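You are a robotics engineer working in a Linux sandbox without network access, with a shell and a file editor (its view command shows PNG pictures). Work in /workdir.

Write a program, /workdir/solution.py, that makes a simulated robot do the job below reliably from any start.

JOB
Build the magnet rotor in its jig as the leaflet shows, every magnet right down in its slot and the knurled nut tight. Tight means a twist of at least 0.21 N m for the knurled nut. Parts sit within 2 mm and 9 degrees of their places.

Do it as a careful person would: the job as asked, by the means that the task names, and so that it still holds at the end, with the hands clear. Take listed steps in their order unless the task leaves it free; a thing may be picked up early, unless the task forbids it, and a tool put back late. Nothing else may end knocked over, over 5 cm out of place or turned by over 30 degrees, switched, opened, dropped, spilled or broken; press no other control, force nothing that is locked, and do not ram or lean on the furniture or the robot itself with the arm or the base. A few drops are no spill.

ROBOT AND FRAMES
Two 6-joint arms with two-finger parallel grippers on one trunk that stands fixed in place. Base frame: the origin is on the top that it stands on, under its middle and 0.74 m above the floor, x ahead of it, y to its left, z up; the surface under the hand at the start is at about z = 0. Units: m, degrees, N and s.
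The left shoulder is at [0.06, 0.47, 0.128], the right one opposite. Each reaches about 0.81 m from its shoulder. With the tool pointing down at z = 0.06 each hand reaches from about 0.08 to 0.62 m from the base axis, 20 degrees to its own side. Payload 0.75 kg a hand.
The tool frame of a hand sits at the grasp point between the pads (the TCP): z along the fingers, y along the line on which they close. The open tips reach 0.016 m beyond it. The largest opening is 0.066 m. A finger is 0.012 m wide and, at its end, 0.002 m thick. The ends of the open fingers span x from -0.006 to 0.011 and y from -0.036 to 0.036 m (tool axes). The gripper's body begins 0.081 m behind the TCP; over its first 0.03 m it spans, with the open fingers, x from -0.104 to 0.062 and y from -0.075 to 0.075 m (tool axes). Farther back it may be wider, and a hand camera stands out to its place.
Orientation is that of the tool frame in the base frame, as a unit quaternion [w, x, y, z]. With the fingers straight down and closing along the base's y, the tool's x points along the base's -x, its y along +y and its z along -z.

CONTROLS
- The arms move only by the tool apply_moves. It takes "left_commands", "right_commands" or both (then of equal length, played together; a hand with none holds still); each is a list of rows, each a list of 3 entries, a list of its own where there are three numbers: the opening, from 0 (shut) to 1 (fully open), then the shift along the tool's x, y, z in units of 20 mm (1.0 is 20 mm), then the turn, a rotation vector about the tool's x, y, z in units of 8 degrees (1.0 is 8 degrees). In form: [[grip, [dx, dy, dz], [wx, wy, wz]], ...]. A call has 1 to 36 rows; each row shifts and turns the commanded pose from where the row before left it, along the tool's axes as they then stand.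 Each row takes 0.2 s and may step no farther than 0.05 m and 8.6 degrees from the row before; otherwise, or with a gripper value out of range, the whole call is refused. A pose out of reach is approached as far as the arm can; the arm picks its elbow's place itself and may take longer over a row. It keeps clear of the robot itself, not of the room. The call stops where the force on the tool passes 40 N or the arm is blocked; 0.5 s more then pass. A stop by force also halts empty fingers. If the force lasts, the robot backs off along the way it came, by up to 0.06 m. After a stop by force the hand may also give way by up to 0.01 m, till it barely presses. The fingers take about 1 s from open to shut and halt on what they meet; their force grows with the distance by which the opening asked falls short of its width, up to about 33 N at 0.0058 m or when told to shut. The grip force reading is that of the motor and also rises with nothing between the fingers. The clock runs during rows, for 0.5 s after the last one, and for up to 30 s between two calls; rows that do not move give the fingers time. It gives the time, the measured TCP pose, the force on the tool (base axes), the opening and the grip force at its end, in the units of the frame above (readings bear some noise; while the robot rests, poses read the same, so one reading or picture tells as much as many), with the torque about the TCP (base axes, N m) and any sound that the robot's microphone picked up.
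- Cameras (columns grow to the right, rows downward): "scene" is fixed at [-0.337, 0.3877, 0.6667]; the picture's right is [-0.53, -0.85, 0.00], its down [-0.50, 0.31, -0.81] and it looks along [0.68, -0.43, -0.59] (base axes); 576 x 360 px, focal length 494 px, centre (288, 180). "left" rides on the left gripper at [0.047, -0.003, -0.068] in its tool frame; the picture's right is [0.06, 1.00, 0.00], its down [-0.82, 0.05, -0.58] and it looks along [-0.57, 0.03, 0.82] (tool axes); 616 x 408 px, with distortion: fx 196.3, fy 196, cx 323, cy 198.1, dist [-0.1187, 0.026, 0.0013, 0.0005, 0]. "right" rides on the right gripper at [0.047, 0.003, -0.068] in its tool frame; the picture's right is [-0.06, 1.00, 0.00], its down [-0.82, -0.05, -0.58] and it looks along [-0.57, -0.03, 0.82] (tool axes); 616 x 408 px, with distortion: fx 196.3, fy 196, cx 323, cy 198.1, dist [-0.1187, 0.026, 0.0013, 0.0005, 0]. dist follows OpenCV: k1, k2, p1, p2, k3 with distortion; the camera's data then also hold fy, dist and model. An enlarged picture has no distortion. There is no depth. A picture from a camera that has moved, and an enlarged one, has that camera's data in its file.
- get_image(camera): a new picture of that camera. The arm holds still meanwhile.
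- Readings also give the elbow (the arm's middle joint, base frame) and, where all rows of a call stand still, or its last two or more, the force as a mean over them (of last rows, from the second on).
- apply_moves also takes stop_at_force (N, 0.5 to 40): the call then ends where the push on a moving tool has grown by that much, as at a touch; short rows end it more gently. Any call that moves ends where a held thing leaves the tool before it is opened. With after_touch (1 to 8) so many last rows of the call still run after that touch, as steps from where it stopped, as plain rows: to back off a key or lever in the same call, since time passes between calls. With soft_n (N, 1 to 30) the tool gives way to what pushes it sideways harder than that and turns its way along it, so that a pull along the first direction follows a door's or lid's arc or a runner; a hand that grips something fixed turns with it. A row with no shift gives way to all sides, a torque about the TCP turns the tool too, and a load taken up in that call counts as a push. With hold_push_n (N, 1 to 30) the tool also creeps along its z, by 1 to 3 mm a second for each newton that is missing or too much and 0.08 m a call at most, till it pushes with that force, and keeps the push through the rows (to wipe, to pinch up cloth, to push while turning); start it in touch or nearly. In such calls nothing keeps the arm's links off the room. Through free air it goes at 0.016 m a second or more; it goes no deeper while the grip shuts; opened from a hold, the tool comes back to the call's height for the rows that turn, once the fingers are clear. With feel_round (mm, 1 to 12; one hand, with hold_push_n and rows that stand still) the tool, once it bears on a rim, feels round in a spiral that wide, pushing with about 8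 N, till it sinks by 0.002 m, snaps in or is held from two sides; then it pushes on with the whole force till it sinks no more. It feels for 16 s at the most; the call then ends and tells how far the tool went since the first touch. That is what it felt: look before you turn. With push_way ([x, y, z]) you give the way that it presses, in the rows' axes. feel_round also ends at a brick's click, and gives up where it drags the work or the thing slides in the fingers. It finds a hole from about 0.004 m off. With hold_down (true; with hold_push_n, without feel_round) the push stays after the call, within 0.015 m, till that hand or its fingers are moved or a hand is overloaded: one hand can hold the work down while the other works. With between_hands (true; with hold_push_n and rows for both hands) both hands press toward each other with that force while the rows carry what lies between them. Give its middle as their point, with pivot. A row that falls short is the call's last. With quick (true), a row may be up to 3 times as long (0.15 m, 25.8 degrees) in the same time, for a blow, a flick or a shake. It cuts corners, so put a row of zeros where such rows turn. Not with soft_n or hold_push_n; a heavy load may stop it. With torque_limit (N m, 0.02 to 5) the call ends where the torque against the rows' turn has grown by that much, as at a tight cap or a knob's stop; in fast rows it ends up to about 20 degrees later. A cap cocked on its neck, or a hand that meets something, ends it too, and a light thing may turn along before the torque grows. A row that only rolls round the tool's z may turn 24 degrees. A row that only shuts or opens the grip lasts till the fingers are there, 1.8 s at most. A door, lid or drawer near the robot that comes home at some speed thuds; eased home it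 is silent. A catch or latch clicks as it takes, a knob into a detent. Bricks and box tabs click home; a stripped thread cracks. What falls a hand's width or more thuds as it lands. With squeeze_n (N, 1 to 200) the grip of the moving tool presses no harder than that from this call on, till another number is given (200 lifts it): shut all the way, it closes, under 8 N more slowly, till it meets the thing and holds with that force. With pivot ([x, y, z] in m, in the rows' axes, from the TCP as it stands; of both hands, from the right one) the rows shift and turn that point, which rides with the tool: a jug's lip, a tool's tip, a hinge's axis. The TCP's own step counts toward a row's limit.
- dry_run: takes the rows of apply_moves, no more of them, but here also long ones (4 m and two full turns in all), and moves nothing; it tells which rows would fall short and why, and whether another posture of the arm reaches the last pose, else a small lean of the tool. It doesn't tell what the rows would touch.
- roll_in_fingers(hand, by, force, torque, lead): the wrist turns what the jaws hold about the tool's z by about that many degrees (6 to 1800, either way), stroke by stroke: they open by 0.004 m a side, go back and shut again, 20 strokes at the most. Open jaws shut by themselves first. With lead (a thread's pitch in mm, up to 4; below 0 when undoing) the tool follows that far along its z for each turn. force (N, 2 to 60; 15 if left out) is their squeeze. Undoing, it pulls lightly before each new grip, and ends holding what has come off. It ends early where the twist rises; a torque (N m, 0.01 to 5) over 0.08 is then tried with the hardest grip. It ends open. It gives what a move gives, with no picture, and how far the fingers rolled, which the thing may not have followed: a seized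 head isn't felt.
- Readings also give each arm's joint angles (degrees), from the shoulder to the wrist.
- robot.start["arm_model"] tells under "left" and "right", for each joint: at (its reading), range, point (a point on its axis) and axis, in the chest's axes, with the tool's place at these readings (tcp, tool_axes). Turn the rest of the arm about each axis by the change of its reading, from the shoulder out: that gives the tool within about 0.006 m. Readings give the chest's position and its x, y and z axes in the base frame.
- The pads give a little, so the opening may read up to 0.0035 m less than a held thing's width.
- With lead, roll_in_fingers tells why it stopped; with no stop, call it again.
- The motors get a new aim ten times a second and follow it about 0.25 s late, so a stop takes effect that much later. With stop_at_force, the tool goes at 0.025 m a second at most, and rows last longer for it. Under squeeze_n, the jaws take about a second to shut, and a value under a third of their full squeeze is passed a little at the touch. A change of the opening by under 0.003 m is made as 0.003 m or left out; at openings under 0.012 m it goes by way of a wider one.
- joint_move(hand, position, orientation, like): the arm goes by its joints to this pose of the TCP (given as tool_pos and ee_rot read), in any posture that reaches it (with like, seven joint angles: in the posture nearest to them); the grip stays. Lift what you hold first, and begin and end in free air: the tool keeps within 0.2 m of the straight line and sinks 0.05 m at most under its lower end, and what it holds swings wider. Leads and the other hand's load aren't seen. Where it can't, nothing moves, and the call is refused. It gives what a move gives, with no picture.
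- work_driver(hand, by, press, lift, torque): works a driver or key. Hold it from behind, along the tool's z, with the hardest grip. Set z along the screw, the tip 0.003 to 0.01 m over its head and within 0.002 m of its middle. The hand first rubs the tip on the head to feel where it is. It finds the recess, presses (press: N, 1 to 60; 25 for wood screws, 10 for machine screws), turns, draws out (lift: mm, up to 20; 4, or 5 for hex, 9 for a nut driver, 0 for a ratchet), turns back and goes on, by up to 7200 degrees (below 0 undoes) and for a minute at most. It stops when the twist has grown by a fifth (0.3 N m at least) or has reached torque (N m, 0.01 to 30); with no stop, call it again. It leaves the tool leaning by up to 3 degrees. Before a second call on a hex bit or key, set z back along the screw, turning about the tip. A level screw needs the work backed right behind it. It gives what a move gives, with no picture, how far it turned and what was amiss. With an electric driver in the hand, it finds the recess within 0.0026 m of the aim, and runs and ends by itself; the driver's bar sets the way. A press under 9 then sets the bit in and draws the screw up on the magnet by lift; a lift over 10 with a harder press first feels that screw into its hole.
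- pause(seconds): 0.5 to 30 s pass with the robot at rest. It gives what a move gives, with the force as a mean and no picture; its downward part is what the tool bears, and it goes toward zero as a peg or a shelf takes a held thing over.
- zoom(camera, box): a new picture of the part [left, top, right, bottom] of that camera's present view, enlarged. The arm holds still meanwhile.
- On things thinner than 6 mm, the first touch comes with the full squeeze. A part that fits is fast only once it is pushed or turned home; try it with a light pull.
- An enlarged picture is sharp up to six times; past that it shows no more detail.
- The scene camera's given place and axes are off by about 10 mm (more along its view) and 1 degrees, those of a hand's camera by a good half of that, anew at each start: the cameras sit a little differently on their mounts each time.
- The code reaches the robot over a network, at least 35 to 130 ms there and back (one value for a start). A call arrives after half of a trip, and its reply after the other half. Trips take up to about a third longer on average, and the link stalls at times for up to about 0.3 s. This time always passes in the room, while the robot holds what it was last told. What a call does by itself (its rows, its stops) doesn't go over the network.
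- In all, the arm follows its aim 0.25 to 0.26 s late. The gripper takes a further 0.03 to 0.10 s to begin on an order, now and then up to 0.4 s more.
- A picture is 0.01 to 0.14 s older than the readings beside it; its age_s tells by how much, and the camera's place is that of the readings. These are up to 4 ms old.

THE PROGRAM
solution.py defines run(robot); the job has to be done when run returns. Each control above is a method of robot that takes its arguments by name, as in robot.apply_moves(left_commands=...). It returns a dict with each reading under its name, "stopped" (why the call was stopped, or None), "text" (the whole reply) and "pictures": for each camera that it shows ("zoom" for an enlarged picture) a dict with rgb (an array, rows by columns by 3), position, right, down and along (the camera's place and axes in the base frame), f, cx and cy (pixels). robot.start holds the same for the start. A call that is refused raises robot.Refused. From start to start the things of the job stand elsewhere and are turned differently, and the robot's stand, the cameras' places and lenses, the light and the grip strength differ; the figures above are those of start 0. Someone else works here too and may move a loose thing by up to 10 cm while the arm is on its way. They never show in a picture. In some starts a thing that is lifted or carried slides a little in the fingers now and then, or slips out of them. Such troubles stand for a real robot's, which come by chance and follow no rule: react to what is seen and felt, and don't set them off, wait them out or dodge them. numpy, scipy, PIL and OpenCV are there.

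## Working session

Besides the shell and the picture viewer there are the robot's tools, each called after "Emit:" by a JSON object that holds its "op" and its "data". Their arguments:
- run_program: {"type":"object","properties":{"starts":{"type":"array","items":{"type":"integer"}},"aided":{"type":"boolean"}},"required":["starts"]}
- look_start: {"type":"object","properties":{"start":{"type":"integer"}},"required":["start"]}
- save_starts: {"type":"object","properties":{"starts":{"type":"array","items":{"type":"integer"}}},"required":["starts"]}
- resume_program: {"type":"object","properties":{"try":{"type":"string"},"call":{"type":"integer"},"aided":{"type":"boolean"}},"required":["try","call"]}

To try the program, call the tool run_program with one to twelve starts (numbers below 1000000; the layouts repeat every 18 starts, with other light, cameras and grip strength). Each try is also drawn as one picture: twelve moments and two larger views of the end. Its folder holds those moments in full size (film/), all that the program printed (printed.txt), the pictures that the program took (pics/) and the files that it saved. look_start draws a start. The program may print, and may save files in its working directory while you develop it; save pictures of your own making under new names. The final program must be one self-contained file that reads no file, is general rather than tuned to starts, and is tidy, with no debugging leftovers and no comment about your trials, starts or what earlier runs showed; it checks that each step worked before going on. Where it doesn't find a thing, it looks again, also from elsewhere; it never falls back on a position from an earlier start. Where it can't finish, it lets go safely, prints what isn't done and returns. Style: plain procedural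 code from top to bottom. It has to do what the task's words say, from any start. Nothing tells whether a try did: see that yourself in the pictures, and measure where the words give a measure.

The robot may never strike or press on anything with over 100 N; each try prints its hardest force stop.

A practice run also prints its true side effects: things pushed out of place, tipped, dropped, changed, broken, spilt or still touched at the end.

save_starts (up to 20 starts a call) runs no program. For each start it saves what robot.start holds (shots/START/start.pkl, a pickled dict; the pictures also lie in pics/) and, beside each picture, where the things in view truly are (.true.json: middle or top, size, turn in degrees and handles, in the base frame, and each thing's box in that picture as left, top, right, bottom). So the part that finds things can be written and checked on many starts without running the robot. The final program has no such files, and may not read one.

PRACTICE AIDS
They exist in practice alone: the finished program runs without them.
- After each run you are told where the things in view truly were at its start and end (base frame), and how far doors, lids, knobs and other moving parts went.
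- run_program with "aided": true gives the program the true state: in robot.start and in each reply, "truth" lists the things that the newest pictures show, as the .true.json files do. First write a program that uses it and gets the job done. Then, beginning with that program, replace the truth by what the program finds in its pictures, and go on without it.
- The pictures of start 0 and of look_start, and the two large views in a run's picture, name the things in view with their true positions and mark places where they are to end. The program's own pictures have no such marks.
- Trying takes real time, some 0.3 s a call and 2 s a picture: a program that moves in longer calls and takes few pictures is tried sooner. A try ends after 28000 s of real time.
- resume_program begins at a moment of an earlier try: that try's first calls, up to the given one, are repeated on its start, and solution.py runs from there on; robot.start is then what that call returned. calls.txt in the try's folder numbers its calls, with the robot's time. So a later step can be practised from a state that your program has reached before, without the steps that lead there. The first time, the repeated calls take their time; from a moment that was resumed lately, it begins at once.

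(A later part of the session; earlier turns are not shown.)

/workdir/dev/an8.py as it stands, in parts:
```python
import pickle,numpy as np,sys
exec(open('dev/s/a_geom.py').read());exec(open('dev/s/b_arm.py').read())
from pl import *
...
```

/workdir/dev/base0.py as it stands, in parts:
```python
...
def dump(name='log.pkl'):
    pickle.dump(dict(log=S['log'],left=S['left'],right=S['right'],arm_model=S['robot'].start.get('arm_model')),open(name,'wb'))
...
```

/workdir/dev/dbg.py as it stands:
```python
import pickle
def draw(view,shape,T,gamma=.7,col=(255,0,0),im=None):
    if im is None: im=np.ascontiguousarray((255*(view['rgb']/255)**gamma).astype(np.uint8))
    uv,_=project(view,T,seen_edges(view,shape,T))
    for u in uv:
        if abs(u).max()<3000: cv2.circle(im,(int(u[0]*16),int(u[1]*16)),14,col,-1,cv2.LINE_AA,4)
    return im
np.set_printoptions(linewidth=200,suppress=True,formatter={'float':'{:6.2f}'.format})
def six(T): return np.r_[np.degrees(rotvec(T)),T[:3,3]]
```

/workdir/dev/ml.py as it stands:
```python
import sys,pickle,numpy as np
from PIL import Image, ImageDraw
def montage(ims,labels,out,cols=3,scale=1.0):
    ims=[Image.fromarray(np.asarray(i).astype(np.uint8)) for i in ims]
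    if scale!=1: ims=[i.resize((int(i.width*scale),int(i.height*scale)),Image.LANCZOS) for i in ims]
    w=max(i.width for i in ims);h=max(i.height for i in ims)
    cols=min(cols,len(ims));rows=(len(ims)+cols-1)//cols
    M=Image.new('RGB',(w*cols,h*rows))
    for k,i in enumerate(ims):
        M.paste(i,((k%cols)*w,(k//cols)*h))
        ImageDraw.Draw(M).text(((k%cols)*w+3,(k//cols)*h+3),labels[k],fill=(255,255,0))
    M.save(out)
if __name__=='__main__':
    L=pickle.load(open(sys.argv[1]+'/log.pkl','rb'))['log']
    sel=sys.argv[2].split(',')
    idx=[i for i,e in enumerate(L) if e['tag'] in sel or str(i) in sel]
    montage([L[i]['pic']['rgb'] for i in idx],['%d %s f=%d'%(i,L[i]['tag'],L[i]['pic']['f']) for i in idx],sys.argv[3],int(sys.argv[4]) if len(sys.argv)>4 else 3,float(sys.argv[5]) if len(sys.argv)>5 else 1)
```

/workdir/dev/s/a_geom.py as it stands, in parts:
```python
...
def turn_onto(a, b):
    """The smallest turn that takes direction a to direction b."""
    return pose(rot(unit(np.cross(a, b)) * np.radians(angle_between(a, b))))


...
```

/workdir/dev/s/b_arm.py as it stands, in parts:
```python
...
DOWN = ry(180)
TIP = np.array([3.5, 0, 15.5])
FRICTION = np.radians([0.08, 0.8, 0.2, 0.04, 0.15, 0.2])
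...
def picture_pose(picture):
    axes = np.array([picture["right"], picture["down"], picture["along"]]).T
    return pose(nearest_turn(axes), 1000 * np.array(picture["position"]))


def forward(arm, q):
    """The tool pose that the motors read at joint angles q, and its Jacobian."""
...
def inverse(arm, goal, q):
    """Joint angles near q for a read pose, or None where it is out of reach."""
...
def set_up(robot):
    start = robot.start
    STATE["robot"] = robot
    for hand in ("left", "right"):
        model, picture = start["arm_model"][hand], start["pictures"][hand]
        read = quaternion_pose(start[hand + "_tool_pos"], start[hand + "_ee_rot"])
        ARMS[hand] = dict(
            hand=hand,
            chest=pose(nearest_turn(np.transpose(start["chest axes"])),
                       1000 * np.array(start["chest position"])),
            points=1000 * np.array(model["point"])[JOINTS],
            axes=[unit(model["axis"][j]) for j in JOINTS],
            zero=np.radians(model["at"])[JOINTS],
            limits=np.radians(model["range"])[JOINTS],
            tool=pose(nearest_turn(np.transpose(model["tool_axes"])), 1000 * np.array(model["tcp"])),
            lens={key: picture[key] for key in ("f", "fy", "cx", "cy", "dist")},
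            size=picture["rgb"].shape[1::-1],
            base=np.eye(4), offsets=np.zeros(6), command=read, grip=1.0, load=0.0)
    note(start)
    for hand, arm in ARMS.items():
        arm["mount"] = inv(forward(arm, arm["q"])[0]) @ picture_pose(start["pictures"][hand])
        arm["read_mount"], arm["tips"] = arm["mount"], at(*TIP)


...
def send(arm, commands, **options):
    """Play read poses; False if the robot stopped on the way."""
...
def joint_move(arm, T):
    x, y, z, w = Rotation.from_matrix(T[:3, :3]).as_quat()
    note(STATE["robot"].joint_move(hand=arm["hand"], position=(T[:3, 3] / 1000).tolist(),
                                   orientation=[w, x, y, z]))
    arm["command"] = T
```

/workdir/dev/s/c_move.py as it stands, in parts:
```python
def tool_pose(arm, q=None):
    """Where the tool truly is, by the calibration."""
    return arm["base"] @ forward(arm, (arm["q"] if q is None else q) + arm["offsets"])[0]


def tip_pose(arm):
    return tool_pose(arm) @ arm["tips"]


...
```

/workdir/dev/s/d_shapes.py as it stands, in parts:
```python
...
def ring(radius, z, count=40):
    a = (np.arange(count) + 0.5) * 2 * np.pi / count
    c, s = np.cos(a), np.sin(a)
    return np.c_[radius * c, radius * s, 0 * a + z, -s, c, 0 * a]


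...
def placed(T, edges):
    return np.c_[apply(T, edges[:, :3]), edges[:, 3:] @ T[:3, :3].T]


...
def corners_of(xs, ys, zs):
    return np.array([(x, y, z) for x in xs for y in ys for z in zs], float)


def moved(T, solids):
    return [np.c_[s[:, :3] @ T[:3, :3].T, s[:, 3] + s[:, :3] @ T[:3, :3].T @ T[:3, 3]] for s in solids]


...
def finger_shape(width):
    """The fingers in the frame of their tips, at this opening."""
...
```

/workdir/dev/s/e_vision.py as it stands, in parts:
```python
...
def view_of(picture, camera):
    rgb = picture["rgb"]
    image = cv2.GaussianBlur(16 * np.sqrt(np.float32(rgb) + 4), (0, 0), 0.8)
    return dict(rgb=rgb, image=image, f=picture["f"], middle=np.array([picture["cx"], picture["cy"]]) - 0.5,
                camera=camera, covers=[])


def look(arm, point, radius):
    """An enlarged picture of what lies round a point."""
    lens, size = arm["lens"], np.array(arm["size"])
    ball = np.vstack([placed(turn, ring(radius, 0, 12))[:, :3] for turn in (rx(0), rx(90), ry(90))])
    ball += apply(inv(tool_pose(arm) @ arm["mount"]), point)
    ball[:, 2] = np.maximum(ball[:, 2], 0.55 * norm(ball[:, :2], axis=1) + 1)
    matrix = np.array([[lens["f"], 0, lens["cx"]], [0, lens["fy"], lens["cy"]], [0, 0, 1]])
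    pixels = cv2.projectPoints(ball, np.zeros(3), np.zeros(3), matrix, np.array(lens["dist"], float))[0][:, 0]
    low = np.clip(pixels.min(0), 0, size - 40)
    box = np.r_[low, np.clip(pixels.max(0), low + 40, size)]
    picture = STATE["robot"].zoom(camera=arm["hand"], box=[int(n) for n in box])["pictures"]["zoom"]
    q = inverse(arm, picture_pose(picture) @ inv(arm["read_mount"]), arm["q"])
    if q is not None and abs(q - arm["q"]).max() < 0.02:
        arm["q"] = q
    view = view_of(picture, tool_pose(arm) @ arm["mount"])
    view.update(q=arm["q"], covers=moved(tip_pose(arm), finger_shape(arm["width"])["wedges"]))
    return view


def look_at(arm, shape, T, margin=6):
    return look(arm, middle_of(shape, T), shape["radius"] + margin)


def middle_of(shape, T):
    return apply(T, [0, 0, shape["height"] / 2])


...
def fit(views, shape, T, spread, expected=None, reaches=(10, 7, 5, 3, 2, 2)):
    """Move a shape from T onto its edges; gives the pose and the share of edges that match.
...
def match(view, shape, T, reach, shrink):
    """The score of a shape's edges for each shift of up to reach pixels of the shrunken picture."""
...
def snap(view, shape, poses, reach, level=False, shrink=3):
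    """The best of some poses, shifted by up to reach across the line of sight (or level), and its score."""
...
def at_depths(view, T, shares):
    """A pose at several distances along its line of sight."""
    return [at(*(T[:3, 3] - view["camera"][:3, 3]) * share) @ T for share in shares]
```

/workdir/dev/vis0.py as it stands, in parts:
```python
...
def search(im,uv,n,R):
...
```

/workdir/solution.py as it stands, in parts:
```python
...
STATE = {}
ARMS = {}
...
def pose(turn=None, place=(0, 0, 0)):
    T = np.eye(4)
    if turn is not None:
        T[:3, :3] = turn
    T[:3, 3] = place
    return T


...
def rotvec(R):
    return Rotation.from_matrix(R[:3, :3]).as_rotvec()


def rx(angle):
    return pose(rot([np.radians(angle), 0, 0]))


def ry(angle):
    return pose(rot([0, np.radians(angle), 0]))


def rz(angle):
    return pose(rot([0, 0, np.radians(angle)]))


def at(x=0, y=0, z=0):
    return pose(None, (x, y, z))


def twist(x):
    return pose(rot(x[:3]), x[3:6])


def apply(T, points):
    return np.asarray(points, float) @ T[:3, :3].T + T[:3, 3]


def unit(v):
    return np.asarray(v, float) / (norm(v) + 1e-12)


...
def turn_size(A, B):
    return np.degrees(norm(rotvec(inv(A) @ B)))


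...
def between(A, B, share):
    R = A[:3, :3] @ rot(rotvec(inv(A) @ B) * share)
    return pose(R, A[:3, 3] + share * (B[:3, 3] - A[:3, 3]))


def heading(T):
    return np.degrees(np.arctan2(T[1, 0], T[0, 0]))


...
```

View /workdir/m1.png

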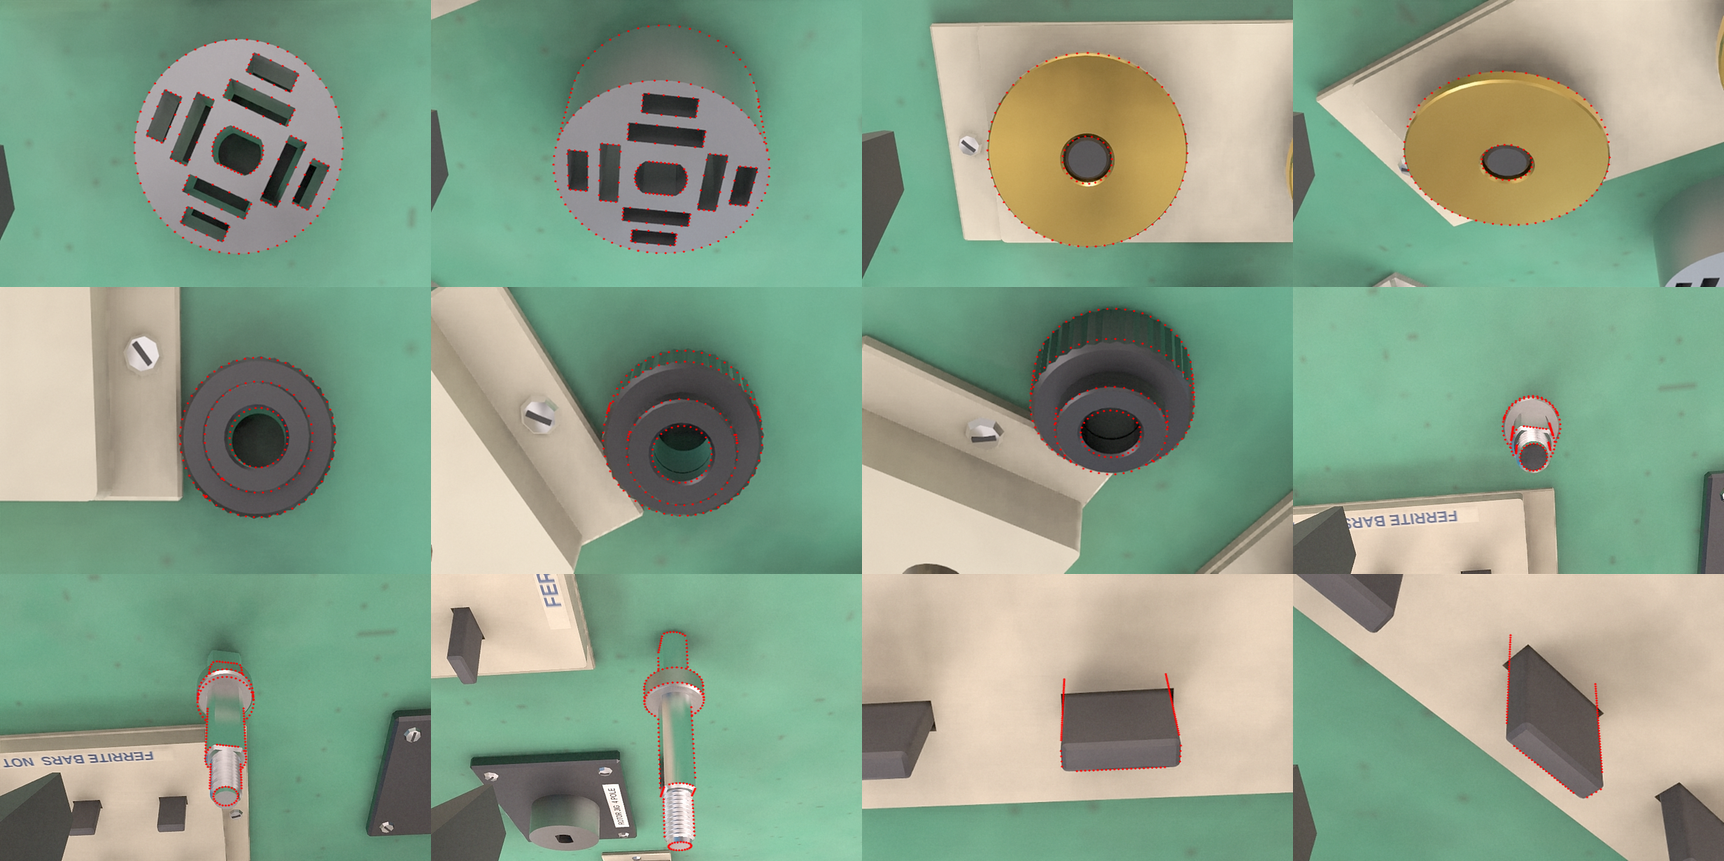

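```bash
cd /workdir/dev/s; python - <<'EOF'
s=open('c_move.py').read()
i=s.index('\n\ndef tool_pose') if '\n\ndef tool_pose' in s else 0
s='''

def tip_pose(arm, q=None):
    """Where the fingertips truly are, by the calibration; z runs along the fingers."""
    return arm["base"] @ forward(arm, (arm["q"] if q is None else q) + arm["offsets"])[0] @ at(*TIP)


def joints_for(arm, T, near=None):
    """Joint readings that put the fingertips at the true pose T, or None."""
    goal = inv(arm["base"]) @ T @ at(*-TIP)
    shoulder, wrist = apply(arm["chest"], arm["points"][1]), apply(goal, [0, 0, -200])
    if norm(wrist - shoulder) > 604:
        return None
    if near is None:
        q = np.radians([0, 10, 80, 0, 85, 0])
        q[0] = arm["axes"][0][2] * np.arctan2(*(wrist - shoulder)[1::-1])
        rolled = [q + [0, 0, 0, 0, 0, roll] for roll in np.arange(-3, 3.1, 1.0)]
        q = inverse(arm, goal, min(rolled, key=lambda q: turn_size(forward(arm, q)[0], goal)))
    else:
        q = inverse(arm, goal, near + arm["offsets"])
    if q is None:
        return None
    q = q - arm["offsets"]
    if near is None:
        q[5] = (q[5] + np.pi) % (2 * np.pi) - np.pi
    low = np.maximum(arm["limits"][:, 0] + 0.06, np.radians([-170, -70, 26, -100, 12, -180]))
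    high = np.minimum(arm["limits"][:, 1] - 0.06, np.radians([170, 90, 155, 100, 130, 180]))
    return q if (low < q).all() and (q < high).all() else None


def sag(arm, q):
    """By how much the joints' aims must lead to bear the arm's weight."""
    lever = forward(arm, q)[1][5]
    return np.radians([0, 0.0026, 0.001, 0, 0, 0]) * lever * (1 + 0.9 * arm["load"])


def play(arm, path, still=1, **options):
    """Follow joint readings, leading each joint against its weight and friction."""
    commands = []
    for q in path:
        lead = np.clip((q - arm["q"]) * 2, -FRICTION, FRICTION)
        commands.append(forward(arm, q + sag(arm, q) + lead + arm["trim"])[0])
    return send(arm, commands + commands[-1:] * still, **options)


def straight_path(arm, T, step):
    first, q, path = tip_pose(arm), arm["q"], []
    count = int(max(norm(T[:3, 3] - first[:3, 3]) / step, turn_size(first, T) / 7)) + 1
    for i in range(count):
        q = joints_for(arm, between(first, T, (i + 1) / count), q)
        if q is None:
            return None
        path.append(q)
    return path


def move(arm, T, step=20, still=1, **options):
    """Go straight to the true pose T; False if that is out of reach or blocked."""
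    path = straight_path(arm, T, step)
    return path is not None and play(arm, path, still, **options)


def swing(arm, T, still=1):
    """Take the fingertips straight to T through free air, turning the hand as the joints allow."""
    last, first, here = joints_for(arm, T), arm["q"], tip_pose(arm)
    if last is None:
        return False
    count, path = int(max(norm(T[:3, 3] - here[:3, 3]) / 25, abs(last - first).max() / 0.11)) + 2, []
    for share in np.arange(1, count + 1) / count:
        share = (share + (1 - np.cos(np.pi * share)) / 2) / 2
        q = first + (last - first) * share
        on_line = joints_for(arm, pose(tip_pose(arm, q)[:3, :3], between(here, T, share)[:3, 3]), q)
        path.append(q if on_line is None else on_line)
    arm["trim"] = np.zeros(6)
    return play(arm, path, still)


def set_grip(arm, width, **options):
    arm["grip"] = float(np.clip(width / 66, 0, 1))
    return send(arm, [arm["command"]], **options)

'''
open('c_move.py','w').write(s)
s=open('b_arm.py').read()
s=s.replace('''        arm["mount"] = inv(forward(arm, arm["q"])[0]) @ picture_pose(start["pictures"][hand])
        arm["read_mount"], arm["tips"] = arm["mount"], at(*TIP)
''','''        arm["read_mount"] = inv(forward(arm, arm["q"])[0]) @ picture_pose(start["pictures"][hand])
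        arm["mount"] = at(*-TIP) @ arm["read_mount"]
''').replace("offsets=np.zeros(6), command","offsets=np.zeros(6), trim=np.zeros(6), command")
open('b_arm.py','w').write(s)
s=open('e_vision.py').read()
s=s.replace("tool_pose(arm)","tip_pose(arm)")
open('e_vision.py','w').write(s)
EOF
cat > f_calib.py <<'EOF'

# ---------------------------------------------------------------- calibration

HAND = np.vstack([corners_of((-108, 72), (-75, 75), [-96]), corners_of((-134, 72), (-75, 75), (-126, -180))])


def leaning(towards, by):
    """The turn that leans the hand by so many degrees, its back going towards a heading."""
    return rz(towards) @ ry(by) @ rz(-towards)


def forwardmost(T):
    """How far ahead the foot of a backward leaning board must be to clear the hand."""
    corners = apply(T, HAND)
    return (corners[:, 0] - 0.45 * corners[:, 2]).max()


def facing(arm, point, turn, distance):
    """The pose with this turn from which the camera sees a point clear of the fingers."""
    return at(*point) @ turn @ at(*-(arm["mount"][:3, 3] + distance * unit([-0.2, 0, 1])))


def lookouts(arm, point, distances, leans, lowest):
    """The poses within reach, with their joint readings, from which the camera sees a point."""
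    found = []
    for lean in leans:
        for towards in range(0, 360, 60 if lean else 360):
            for yaw in range(0, 360, 45):
                for distance in distances:
                    T = facing(arm, point, leaning(towards, lean) @ rz(yaw) @ DOWN, distance)
                    T = at(z=max(0, lowest - T[2, 3])) @ T
                    if forwardmost(T) < point[0] + 40 and norm(apply(T, HAND)[:, :2], axis=1).min() > 110:
                        found.append((T, joints_for(arm, T)))
    return [(T, q) for T, q in found if q is not None]


def find_jig(view):
    """The jig's pose in a wide picture, and how well it matches."""
    camera = view["camera"]
    ray = camera[:3, :3] @ np.r_[(np.array(view["rgb"].shape[1::-1]) / 2 - view["middle"]) / view["f"], 1]
    middle = at(*(camera[:3, 3] - ray * camera[2, 3] / ray[2]))
    T, _ = snap(view, JIG, [middle @ rz(yaw) for yaw in range(0, 360, 5)], 130, level=True)
    return measure_jig(view, T, 25)


def measure_jig(view, T, reach):
    poses = [near @ rz(yaw) for near in at_depths(view, T, np.arange(-0.12, 0.12, 0.025)) for yaw in (-6, -3, 0, 3, 6)]
    return fit([view], JIG, snap(view, JIG, poses, reach)[0], [20] * 6, reaches=(12, 10, 8, 5, 3, 2, 2))


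def measure_fingers(arm, views):
    """The fingertips' pose in the camera's frame; the lightest of several pictures sets them off best."""
    view = dict(views[0], camera=np.eye(4), covers=[], image=np.max([v["image"] for v in views], axis=0))
    shape, expected = finger_shape(arm["width"]), inv(arm["read_mount"]) @ at(*TIP)
    poses = [T @ rz(yaw) for T in at_depths(view, expected, np.arange(-0.15, 0.15, 0.008)) for yaw in (-1, 0, 1)]
    T, _ = snap(view, shape, poses, 18, shrink=2)
    return fit([view], shape, T, [1, 1, 1, 10, 10, 10], reaches=(8, 6, 4, 3, 2, 2))


def misfit(T, spread):
    return np.r_[np.degrees(rotvec(T)), T[:3, 3]] / spread


def adjust(arm, jig, sights, fingers=None):
    """Solve for the joint offsets, the camera's mount and the jig's pose in the arm's own frame."""
    def misses(x):
        offsets, mount, place = np.r_[0, x[:5]], arm["read_mount"] @ twist(x[5:11]), jig @ twist(x[11:])
        terms = [misfit(inv(place) @ forward(arm, q + offsets)[0] @ mount @ seen, [0.15, 0.15, 0.1, 0.3, 0.3, 0.3])
                 for q, seen in sights]
        if fingers is not None:
            terms.append(misfit(at(*-TIP) @ mount @ fingers, [0.5, 1.5, 0.05, 0.05, 0.05, 0.05]))
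        return np.concatenate(terms + [np.degrees(x[:5]) / 2, np.degrees(x[5:8]), x[8:11] / 6,
                                       np.degrees(x[11:14]) / [0.5, 0.5, 10], x[14:] / [30, 30, 8]])
    x = least_squares(misses, np.zeros(17), loss="soft_l1", f_scale=2, x_scale="jac", max_nfev=30).x
    arm["offsets"], arm["mount"] = np.r_[0, x[:5]], at(*-TIP) @ arm["read_mount"] @ twist(x[5:11])
    arm["base"] = jig @ inv(jig @ twist(x[11:]))
    return np.median(abs(misses(x)))


def calibrate(arm, jig):
    """Look at the jig from many sides and correct the arm's readings by it."""
    left_over = lookouts(arm, middle_of(JIG, jig), (190, 260), (0, 20, 35), 125)
    chosen = [min(left_over, key=lambda entry: norm(entry[1] - arm["q"]))]
    weights = np.array([4, 3, 3, 1.5, 1.5, 0.6])
    while len(chosen) < 10:
        chosen.append(max(left_over, key=lambda entry: min(norm((entry[1] - q) * weights) for _, q in chosen)))
    sights, finger_views = [], []
    while chosen:
        T, _ = chosen.pop(int(np.argmin([abs(q - arm["q"]).max() for _, q in chosen])))
        if not swing(arm, T, still=2):
            continue
        view = look_at(arm, JIG, jig, 5 if sights else 25)
        seen, share = measure_jig(view, jig, 40)
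        DEBUG(view, JIG, seen, share)
        if share > 0.55:
            sights.append((view["q"], inv(view["camera"]) @ seen))
            adjust(arm, jig, sights)
        if len(chosen) % 3 == 0:
            finger_views.append(zoom(arm, [200, 100, 450, 266]))
    fingers, share = measure_fingers(arm, finger_views)
    DEBUG(dict(finger_views[0], camera=np.eye(4), covers=[]), finger_shape(arm["width"]), fingers, share)
    print(len(sights), adjust(arm, jig, sights, fingers))
    return len(sights) > 5 and share > 0.6

EOF
python - <<'EOF'
s=open('e_vision.py').read()
old=s[s.index('def look(arm'):s.index('def look_at')]
new='''def zoom(arm, box):
    """An enlarged part of a hand camera's picture, with the camera's true pose."""
    picture = STATE["robot"].zoom(camera=arm["hand"], box=[int(n) for n in box])["pictures"]["zoom"]
    q = inverse(arm, picture_pose(picture) @ inv(arm["read_mount"]), arm["q"])
    if q is not None and abs(q - arm["q"]).max() < 0.02:
        arm["q"] = q
    view = view_of(picture, tip_pose(arm) @ arm["mount"])
    view.update(q=arm["q"], covers=moved(tip_pose(arm), finger_shape(arm["width"])["wedges"]))
    return view


def look(arm, point, radius):
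    """An enlarged picture of what lies round a point."""
    lens, size = arm["lens"], np.array(arm["size"])
    ball = np.vstack([placed(turn, ring(radius, 0, 12))[:, :3] for turn in (rx(0), rx(90), ry(90))])
    ball += apply(inv(tip_pose(arm) @ arm["mount"]), point)
    ball[:, 2] = np.maximum(ball[:, 2], 0.55 * norm(ball[:, :2], axis=1) + 1)
    matrix = np.array([[lens["f"], 0, lens["cx"]], [0, lens["fy"], lens["cy"]], [0, 0, 1]])
    pixels = cv2.projectPoints(ball, np.zeros(3), np.zeros(3), matrix, np.array(lens["dist"], float))[0][:, 0]
    low = np.clip(pixels.min(0), 0, size - 40)
    return zoom(arm, np.r_[low, np.clip(pixels.max(0), low + 40, size)])


'''
s=s.replace(old,new);open('e_vision.py','w').write(s)
EOF
cat >> ../dbg.py <<'EOF'
import os,time
class Proxy:
    def __init__(s,r,n=0): s.r=r;s.n=n;s.start=r.start;s.Refused=r.Refused;s.truth=r.start.get('truth')
    def __getattr__(s,k):
        f=getattr(s.r,k)
        def g(**kw):
            s.n+=1;r=f(**kw)
            if r.get('truth'):s.truth=r['truth']
            if r.get('stopped'):print('  [call %d %s stopped: %s]'%(s.n,k,r['stopped']))
            return r
        return g
_N=[0]
def DEBUG(view,shape,T,share=None,tag=''):
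    if 'robot' not in STATE:return
    os.makedirs('d',exist_ok=True);_N[0]+=1
    im=draw(view,shape,T) if shape else np.ascontiguousarray(view['rgb'])
    name='%03d_c%d_%s%s'%(_N[0],STATE['robot'].n,shape.get('name','fingers').replace(' ','') if shape else '',tag)
    cv2.putText(im,name+(' %.2f'%share if share is not None else ''),(4,16),0,.55,(255,255,0),1,cv2.LINE_AA)
    cv2.imwrite('d/'+name+'.jpg',im[...,::-1],[1,88])
def checkpoint(name):
    st={k:v for k,v in STATE.items() if k not in('robot',)}
    pickle.dump((st,ARMS,STATE['robot'].n),open('ck_%s.pkl'%name,'wb'));print('CHECKPOINT',name,'call',STATE['robot'].n,'t',STATE['reply']['time'])
def resume(robot,path):
    st,arms,n=pickle.load(open(path,'rb'));STATE.update(st);ARMS.update(arms);STATE['robot']=Proxy(robot,n)
def truth(name):
    return [t for t in STATE['robot'].truth if name in t['name']]
def say(*a): print('[%d %.0fs]'%(STATE['robot'].n,STATE['reply']['time']),*a)
EOF
cd ..; cat > mk.sh <<'EOF'
#!/bin/bash
cd /workdir/dev; cat s/*.py dbg.py $1 > /workdir/solution.py; python -m py_compile /workdir/solution.py
EOF
cat > md.py <<'EOF'
import sys,glob,re,cv2
from ml import montage
d,sel=sys.argv[1:3];fs=sorted(glob.glob('/workdir/runs/%s/d/*.jpg'%d))
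if re.match(r'^[\d,:-]+$',sel):
    idx=set()
    for p in sel.split(','):
        a=p.split(':');idx|=set(range(int(a[0]),int(a[-1])+1))
    fs=[f for f in fs if int(f.split('/')[-1].split('_')[0]) in idx]
else:fs=[f for f in fs if re.search(sel,f.split('/')[-1])]
n=len(fs);cols=int(sys.argv[3]) if len(sys.argv)>3 else 4;sc=float(sys.argv[4]) if len(sys.argv)>4 else .6
montage([cv2.imread(f)[...,::-1] for f in fs],['']*n,'/workdir/m1.png',cols,sc);print(n)
EOF
chmod +x mk.sh; cat > exp11.py <<'EOF'
PARK={'left':at(170,390,200)@rz(-90)@DOWN,'right':at(170,-390,200)@rz(90)@DOWN}
def run(robot):
    set_up(Proxy(robot));L,R=ARMS['left'],ARMS['right']
    print([t for t in robot.start['truth'] if 'magnet' not in t['name']])
    for arm in(R,L):joint_move(arm,PARK[arm['hand']])
    swing(L,facing(L,[240,75,0],rz(-90)@ry(0)@DOWN,290),still=2)
    v=look(L,[240,75,0],130);T,s=find_jig(v);DEBUG(v,JIG,T,s);say(six(T),s)
    jig=STATE['jig']=at(T[0,3],T[1,3],0)@rz(heading(T))
    for arm in(L,R):
        say(calibrate(arm,jig),np.degrees(arm['offsets']),six(arm['base']),six(inv(at(*-TIP)@arm['read_mount'])@arm['mount']))
        swing(arm,PARK[arm['hand']])
    checkpoint('cal')
EOF
./mk.sh exp11.py
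```

```text
(no output)
```

Emit:
{"op": "run_program", "data": {"starts": [0,3], "aided": true}}

```text
start 0: the program ran to its end; ended at 111 s after 54 calls; force stops 0; side effects: none; picture: runs/014_start0/film.png
truly, at the start (base frame, m): rotor shaft middle [0.216, -0.08, 0.042], turned -101.0 degrees; brass end plate middle [0.35, 0.309, 0.018], turned -90.0 degrees; brass end plate middle [0.35, 0.221, 0.018], turned -90.0 degrees; slotted rotor core middle [0.436, 0.269, 0.015], turned -115.0 degrees; wide magnet middle [0.343, -0.109, 0.019], turned -90.0 degrees; wide magnet middle [0.343, -0.153, 0.019], turned -90.0 degrees; wide magnet middle [0.343, -0.197, 0.019], turned -90.0 degrees; wide magnet middle [0.343, -0.241, 0.019], turned -90.0 degrees; narrow magnet middle [0.283, -0.109, 0.019], turned -90.0 degrees; narrow magnet middle [0.283, -0.153, 0.019], turned -90.0 degrees; narrow magnet middle [0.283, -0.197, 0.019], turned -90.0 degrees; narrow magnet middle [0.283, -0.241, 0.019], turned -90.0 degrees; knurled nut middle [0.266, 0.314, 0.008], turned 48.0 degrees; leaflet middle [0.552, -0.047, 0.133], turned -74.0 degrees
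truly, at the end (base frame, m): rotor shaft middle [0.216, -0.08, 0.042], turned -101.0 degrees; brass end plate middle [0.35, 0.309, 0.018], turned -90.0 degrees; brass end plate middle [0.35, 0.221, 0.018], turned -90.0 degrees; slotted rotor core middle [0.436, 0.269, 0.015], turned -115.0 degrees; wide magnet middle [0.343, -0.109, 0.019], turned -90.0 degrees; wide magnet middle [0.343, -0.153, 0.019], turned -90.0 degrees; wide magnet middle [0.343, -0.197, 0.019], turned -90.0 degrees; wide magnet middle [0.343, -0.241, 0.019], turned -90.0 degrees; narrow magnet middle [0.283, -0.109, 0.019], turned -90.0 degrees; narrow magnet middle [0.283, -0.153, 0.019], turned -90.0 degrees; narrow magnet middle [0.283, -0.197, 0.019], turned -90.0 degrees; narrow magnet middle [0.283, -0.241, 0.019], turned -90.0 degrees; knurled nut middle [0.266, 0.314, 0.008], turned 48.0 degrees
[{'name': 'rotor shaft', 'centre': [0.216, -0.08, 0.042], 'size': [0.022, 0.022, 0.084], 'yaw': -101.0, 'tilt': 0, 'foot_top_z': [0.0, 0.084]}, {'name': 'brass end plate', 'centre': [0.35, 0.309, 0.018], 'size': [0.058, 0.058, 0.004], 'yaw': -90.0, 'tilt': 0, 'foot_top_z': [0.016, 0.02]}, {'name': 'brass end plate', 'centre': [0.35, 0.221, 0.018], 'size': [0.058, 0.058, 0.004], 'yaw': -90.0, 'tilt': 0, 'foot_top_z': [0.016, 0.02]}, {'name': 'slotted rotor core', 'centre': [0.436, 0.269, 0.015], 'size': [0.058, 0.058, 0.03], 'yaw': -115.0, 'tilt': 0, 'foot_top_z': [0.0, 0.03]}, {'name': 'knurled nut', 'centre': [0.266, 0.314, 0.008], 'size': [0.03, 0.03, 0.016], 'yaw': 48.0, 'tilt': 180, 'foot_top_z': [0.0, 0.016]}, {'name': 'leaflet', 'centre': [0.552, -0.047, 0.133], 'size': [0.42, 0.193, 0.265], 'yaw': -74.0, 'tilt': 0, 'foot_top_z': [0.0, 0.265]}]
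[4 8s] [  3.32  -2.66 -84.90 302.90  58.80  11.83] 1.0
10 0.5524711194988566
[29 53s] True [  0.00  -0.68  -0.16   2.63   1.53  -5.98] [ -0.12   0.62   5.57  32.48 -11.69  -0.98] [  0.30  -0.10  -0.79  -1.01   1.77  14.06]
9 0.6575357223389374
[53 102s] True [  0.00  -0.18   0.12  -2.51  -1.00   1.62] [ -0.19   0.09   5.68  13.31 -14.72  -3.63] [ -0.93  -0.52   0.48  -8.11  -6.60   5.07]
CHECKPOINT cal call 54 t 111.0

start 3: the program ran to its end; ended at 103 s after 49 calls; force stops 0; side effects: none; picture: runs/014_start3/film.png
truly, at the start (base frame, m): rotor shaft middle [0.422, 0.081, 0.042], turned 126.0 degrees; brass end plate middle [0.35, 0.359, 0.018], turned -90.0 degrees; brass end plate middle [0.35, 0.271, 0.018], turned -90.0 degrees; slotted rotor core middle [0.069, 0.273, 0.015], turned 5.0 degrees; wide magnet middle [0.343, -0.059, 0.019], turned -90.0 degrees; wide magnet middle [0.343, -0.103, 0.019], turned -90.0 degrees; wide magnet middle [0.343, -0.147, 0.019], turned -90.0 degrees; wide magnet middle [0.343, -0.191, 0.019], turned -90.0 degrees; narrow magnet middle [0.283, -0.059, 0.019], turned -90.0 degrees; narrow magnet middle [0.283, -0.103, 0.019], turned -90.0 degrees; narrow magnet middle [0.283, -0.147, 0.019], turned -90.0 degrees; narrow magnet middle [0.283, -0.191, 0.019], turned -90.0 degrees; knurled nut middle [0.228, 0.188, 0.008], turned -144.0 degrees; leaflet middle [0.607, 0.118, 0.133], turned -92.0 degrees
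truly, at the end (base frame, m): rotor shaft middle [0.422, 0.081, 0.042], turned 126.0 degrees; brass end plate middle [0.35, 0.359, 0.018], turned -90.0 degrees; brass end plate middle [0.35, 0.271, 0.018], turned -90.0 degrees; slotted rotor core middle [0.069, 0.273, 0.015], turned 5.0 degrees; wide magnet middle [0.343, -0.059, 0.019], turned -90.0 degrees; wide magnet middle [0.343, -0.103, 0.019], turned -90.0 degrees; wide magnet middle [0.343, -0.147, 0.019], turned -90.0 degrees; wide magnet middle [0.343, -0.191, 0.019], turned -90.0 degrees; narrow magnet middle [0.283, -0.059, 0.019], turned -90.0 degrees; narrow magnet middle [0.283, -0.103, 0.019], turned -90.0 degrees; narrow magnet middle [0.283, -0.147, 0.019], turned -90.0 degrees; narrow magnet middle [0.283, -0.191, 0.019], turned -90.0 degrees; knurled nut middle [0.228, 0.188, 0.008], turned -144.0 degrees
[{'name': 'rotor shaft', 'centre': [0.422, 0.081, 0.042], 'size': [0.022, 0.022, 0.084], 'yaw': 126.0, 'tilt': 0, 'foot_top_z': [0.0, 0.084]}, {'name': 'brass end plate', 'centre': [0.35, 0.359, 0.018], 'size': [0.058, 0.058, 0.004], 'yaw': -90.0, 'tilt': 0, 'foot_top_z': [0.016, 0.02]}, {'name': 'brass end plate', 'centre': [0.35, 0.271, 0.018], 'size': [0.058, 0.058, 0.004], 'yaw': -90.0, 'tilt': 0, 'foot_top_z': [0.016, 0.02]}, {'name': 'slotted rotor core', 'centre': [0.069, 0.273, 0.015], 'size': [0.058, 0.058, 0.03], 'yaw': 5.0, 'tilt': 0, 'foot_top_z': [0.0, 0.03]}, {'name': 'knurled nut', 'centre': [0.228, 0.188, 0.008], 'size': [0.03, 0.03, 0.016], 'yaw': -144.0, 'tilt': 0, 'foot_top_z': [0.0, 0.016]}, {'name': 'leaflet', 'centre': [0.607, 0.118, 0.133], 'size': [0.42, 0.193, 0.265], 'yaw': -92.0, 'tilt': 0, 'foot_top_z': [0.0, 0.265]}]
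[4 9s] [ -1.88  -4.03 -91.44 281.00  67.74  -5.06] 1.0
10 0.949008874226633
[29 53s] True [  0.00  -0.81  -0.21  -0.65   4.00   1.84] [  0.55   0.54  -2.34   1.25 -20.63  -5.24] [ -0.09   0.28  -0.27   1.28  -1.30  -8.55]
7 0.7818574330434558
[48 96s] True [  0.00  -0.40   0.12   1.34   1.91   0.86] [ -0.72  -0.05  -1.93   7.69 -28.38  -3.44] [ -0.01   0.35   0.20  -1.25   0.30   4.33]
CHECKPOINT cal call 49 t 102.9
```

```bash
cd /workdir/dev; python md.py 014_start3 . 6 .45
```

```text
20
```

View /workdir/m1.png

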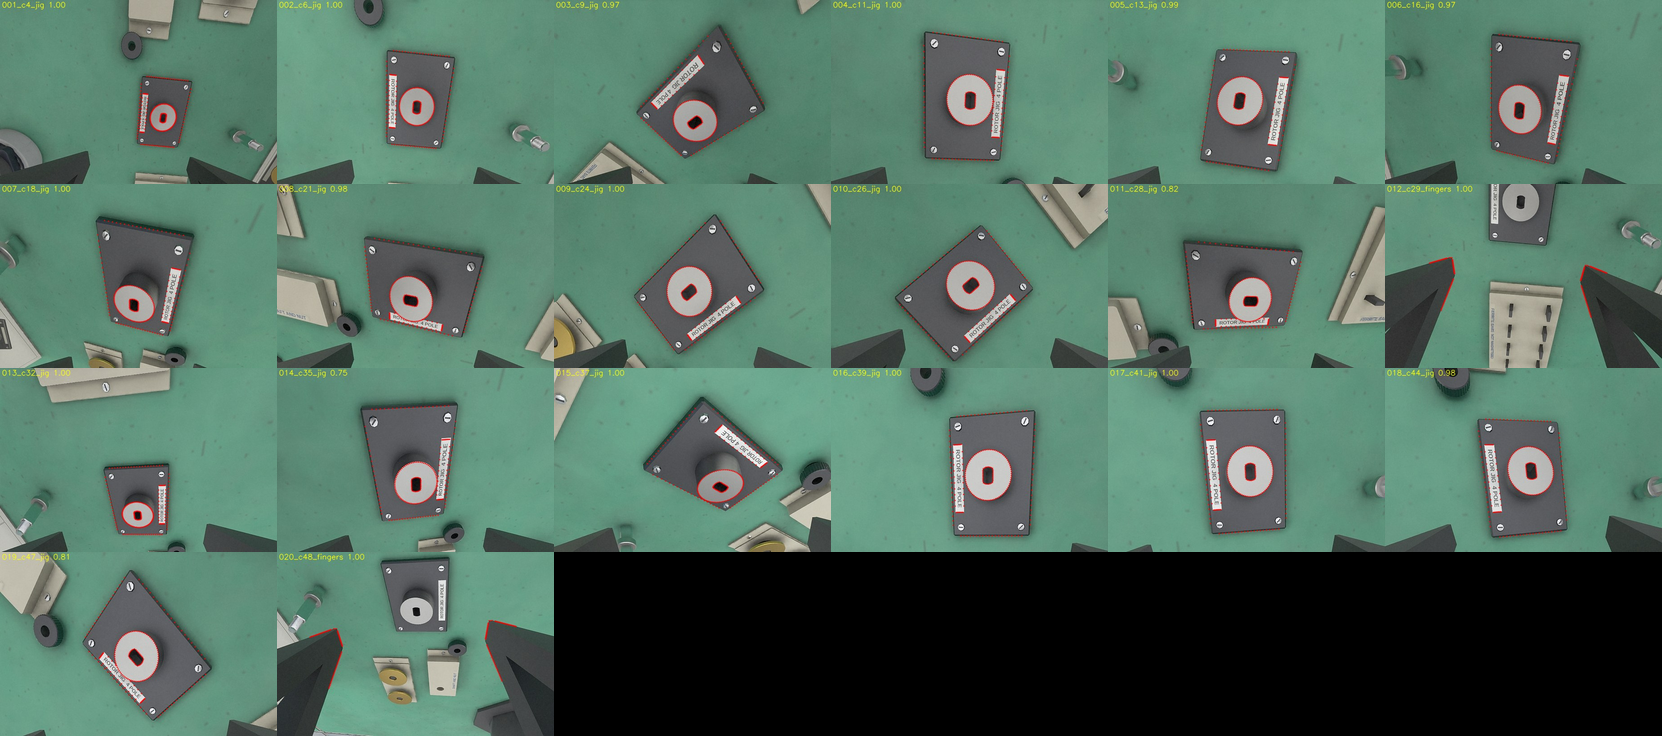

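```bash
cd /workdir/dev/s; python - <<'EOF'
s=open('f_calib.py').read()
old=s[s.index('def calibrate('):]
new='''def calibrate(arm, jig):
    """Look at the jig from many sides and correct the arm's readings by it."""
    sights, finger_views, visited = [], [], []
    weights = np.array([4, 3, 3, 1.5, 1.5, 0.6])
    for count in (1, 2, 8):
        options, chosen = lookouts(arm, middle_of(JIG, jig), (190, 260), (0, 20, 35), 125), []
        while len(chosen) < count:
            chosen.append(max(options, key=lambda option: min(
                [norm((option[1] - q) * weights) for q in visited], default=-norm(option[1] - arm["q"]))))
            visited.append(chosen[-1][1])
        while chosen:
            T, q = chosen.pop(int(np.argmin([abs(q - arm["q"]).max() for _, q in chosen])))
            if not swing(arm, tip_pose(arm, q) if joints_for(arm, T) is None else T, still=2):
                continue
            view = look_at(arm, JIG, jig, 5 if sights else 25)
            seen, share = measure_jig(view, jig, 50)
            DEBUG(view, JIG, seen, share)
            if share > 0.55:
                sights.append((view["q"], inv(view["camera"]) @ seen))
                adjust(arm, jig, sights)
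            if len(chosen) % 3 == 0:
                finger_views.append(zoom(arm, [200, 100, 450, 266]))
    fingers, share = measure_fingers(arm, finger_views)
    DEBUG(dict(finger_views[0], camera=np.eye(4), covers=[]), finger_shape(arm["width"]), fingers, share)
    print(len(sights), adjust(arm, jig, sights, fingers))
    arm["sights"], arm["fingers"] = sights, fingers
    return len(sights) > 5 and share > 0.6


def anchor(jig):
    """Shift the common frame so that both shoulders stand where the robot tells; gives the jig's pose in it."""
    told = np.array([apply(arm["chest"], arm["points"][0]) for arm in ARMS.values()])
    found = np.array([apply(arm["base"], point) for arm, point in zip(ARMS.values(), told)])
    turn = turn_onto((found[0] - found[1]) * [1, 1, 0], (told[0] - told[1]) * [1, 1, 0])
    shift = at(*(told.mean(0) - apply(turn, found.mean(0)))[:2]) @ turn
    for arm in ARMS.values():
        arm["base"] = shift @ arm["base"]
    return shift @ jig

'''
open('f_calib.py','w').write(s.replace(old,new))
s=open('c_move.py').read()
s=s.replace('''def set_grip(''','''def approach(arm, T, heights, way=(0, 0, 1)):
    """Come up to T in stages, learning at each by how much the joints fall short."""
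    for height in heights:
        goal = at(*np.multiply(way, height)) @ T
        if not move(arm, goal, step=8, still=2):
            return False
        arm["trim"] = arm["trim"] + np.clip(joints_for(arm, goal, arm["q"]) - arm["q"], -0.012, 0.012)
    return True


def set_grip(''')
open('c_move.py','w').write(s)
EOF
cd ..; cat > expc.py <<'EOF'
PARK={'left':at(170,390,200)@rz(-90)@DOWN,'right':at(170,-390,200)@rz(90)@DOWN}
def begin(robot):
    set_up(Proxy(robot));L,R=ARMS['left'],ARMS['right'];STATE['truth']=robot.start['truth']
    for arm in(R,L):joint_move(arm,PARK[arm['hand']])
    swing(L,facing(L,[240,75,0],rz(-90)@ry(0)@DOWN,290),still=2)
    v=look(L,[240,75,0],130);T,s=find_jig(v);DEBUG(v,JIG,T,s)
    jig=at(T[0,3],T[1,3],0)@rz(heading(T))
    for arm in(L,R):
        calibrate(arm,jig)
        swing(arm,PARK[arm['hand']])
    STATE['jig']=anchor(jig);say('jig',six(STATE['jig']))
    for arm in(L,R):print(np.degrees(arm['offsets']),six(arm['base']))
    checkpoint('cal')
def true_pose(name,shape,k=0):
    t=[t for t in STATE['truth'] if name in t['name']][k]
    return at(*1000*np.array(t['centre']))@rz(t['yaw'])@rx(t['tilt'])@at(z=-shape['height']/2)
def measure(arm,shape,T,spread,reach=12,turns=(0,),covers=(),margin=6):
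    v=look_at(arm,shape,T,margin);v['covers']+=list(covers);T0=T
    if reach:T,_=snap(v,shape,[T@rz(a) for a in turns],reach,level=True)
    T,s=fit([v],shape,T,spread);DEBUG(v,shape,T,s);say('measure',shape['name'],'%.2f'%s,six(inv(T0)@T));return T
def plan(grips,T,goal,hands=('left','right')):
    best=None
    for h in hands:
        arm=ARMS[h]
        for G,c in grips:
            qs=[joints_for(arm,at(z=z)@X@G) for X,z in((T,0),(T,50),(goal,0),(goal,70))]
            if any(q is None for q in qs):continue
            c=c+sum(max(0,45-np.degrees(q[2]))/10 for q in qs)+max(0,forwardmost(T@G)-T[0,3]-30)/5+max(0,forwardmost(goal@G)-goal[0,3]-80)/5+sum(max(0,abs(q[5])-2.6)*5 for q in qs)
            if best is None or c<best[0]:best=(c,arm,G)
    return best
def status(arm,goal,H,tag=''):
    r=STATE['reply'];h=arm['hand'];say(tag,six(inv(goal)@tip_pose(arm)@H),'F',np.array(r[h+'_ft_force']),'w %.1f g %.1f'%(arm['width'],r[h+'_grip_force']))
def pick(arm,shape,T,G,spread,opening,turns=(0,),covers=(),squeeze=200):
    set_grip(arm,opening);P=T@G;back=-P[:3,2]
    move(arm,at(z=max(0,140-tip_pose(arm)[2,3]))@tip_pose(arm))
    assert swing(arm,at(z=max(0,140-P[2,3]-60*back[2]))@at(*60*back)@P);assert move(arm,at(*(75 if shape is SHAFT else 45)*back)@P,still=2)
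    T=measure(arm,shape,T,spread,15,turns,covers)
    approach(arm,T@G,(50 if shape is SHAFT else 25,),back);T=measure(arm,shape,T,spread,0,covers=covers)
    for hs in((15,),(6,),(0,)):approach(arm,T@G,hs,back);status(arm,T,inv(G),'to grasp')
    set_grip(arm,0,squeeze_n=squeeze);send(arm,[arm['command']]*2);status(arm,T,inv(G),'shut');H=inv(tip_pose(arm))@T
    arm['load']=.5*(shape is CORE)
    move(arm,at(z=25)@tip_pose(arm),step=5,still=0);move(arm,at(z=25)@tip_pose(arm),still=2);status(arm,T,H,'lifted')
    return in_hand(arm,shape,H)
def in_hand(arm,shape,H):
    return inv(tip_pose(arm))@measure(arm,shape,tip_pose(arm)@H,[2,2,2,1.5,1.5,1.5],0)
EOF
cat expc.py > exp12.py; cat >> exp12.py <<'EOF'
def run(robot):
    begin(robot);jig=STATE['jig']
    T=true_pose('shaft',SHAFT);goal=jig@at(z=8)
    grips=[(at(z=42)@rz(y)@ry(t)@DOWN,abs(t)/20) for y in(0,180) for t in(-30,-20,-10,0,10,20,30)]
    c,arm,G,goal=min([(*b,g) for g in(goal,goal@rz(180)) for b in[plan(grips,T,g)] if b],key=lambda b:b[0]);say(arm['hand'],c,six(G))
    H=pick(arm,SHAFT,T,G,[.3,.3,10,20,20,1.5],35,turns=(-4,0,4))
    move(arm,at(z=50)@tip_pose(arm));assert swing(arm,at(z=70)@goal@inv(H));approach(arm,goal@inv(H),(50,35))
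    H=in_hand(arm,SHAFT,H);j=measure(arm,JIG,jig,[.2,.2,.2,2,2,2],0,covers=moved(tip_pose(arm)@H,SHAFT['solids']),margin=-15);goal=j@inv(jig)@goal
    checkpoint('shaft')
    for h in(29,25,22,19,16,12,8,4,0,-3):
        move(arm,at(z=h)@goal@inv(H),step=3,still=2) if h<20 else approach(arm,goal@inv(H),(h,));status(arm,goal,H,'h %d'%h)
    H=in_hand(arm,SHAFT,H);set_grip(arm,30);move(arm,tip_pose(arm)@at(z=-70),still=2)
    measure(arm,SHAFT,goal,[2,2,5,3,3,10],0)
EOF
./mk.sh exp12.py
```

```text
(no output)
```

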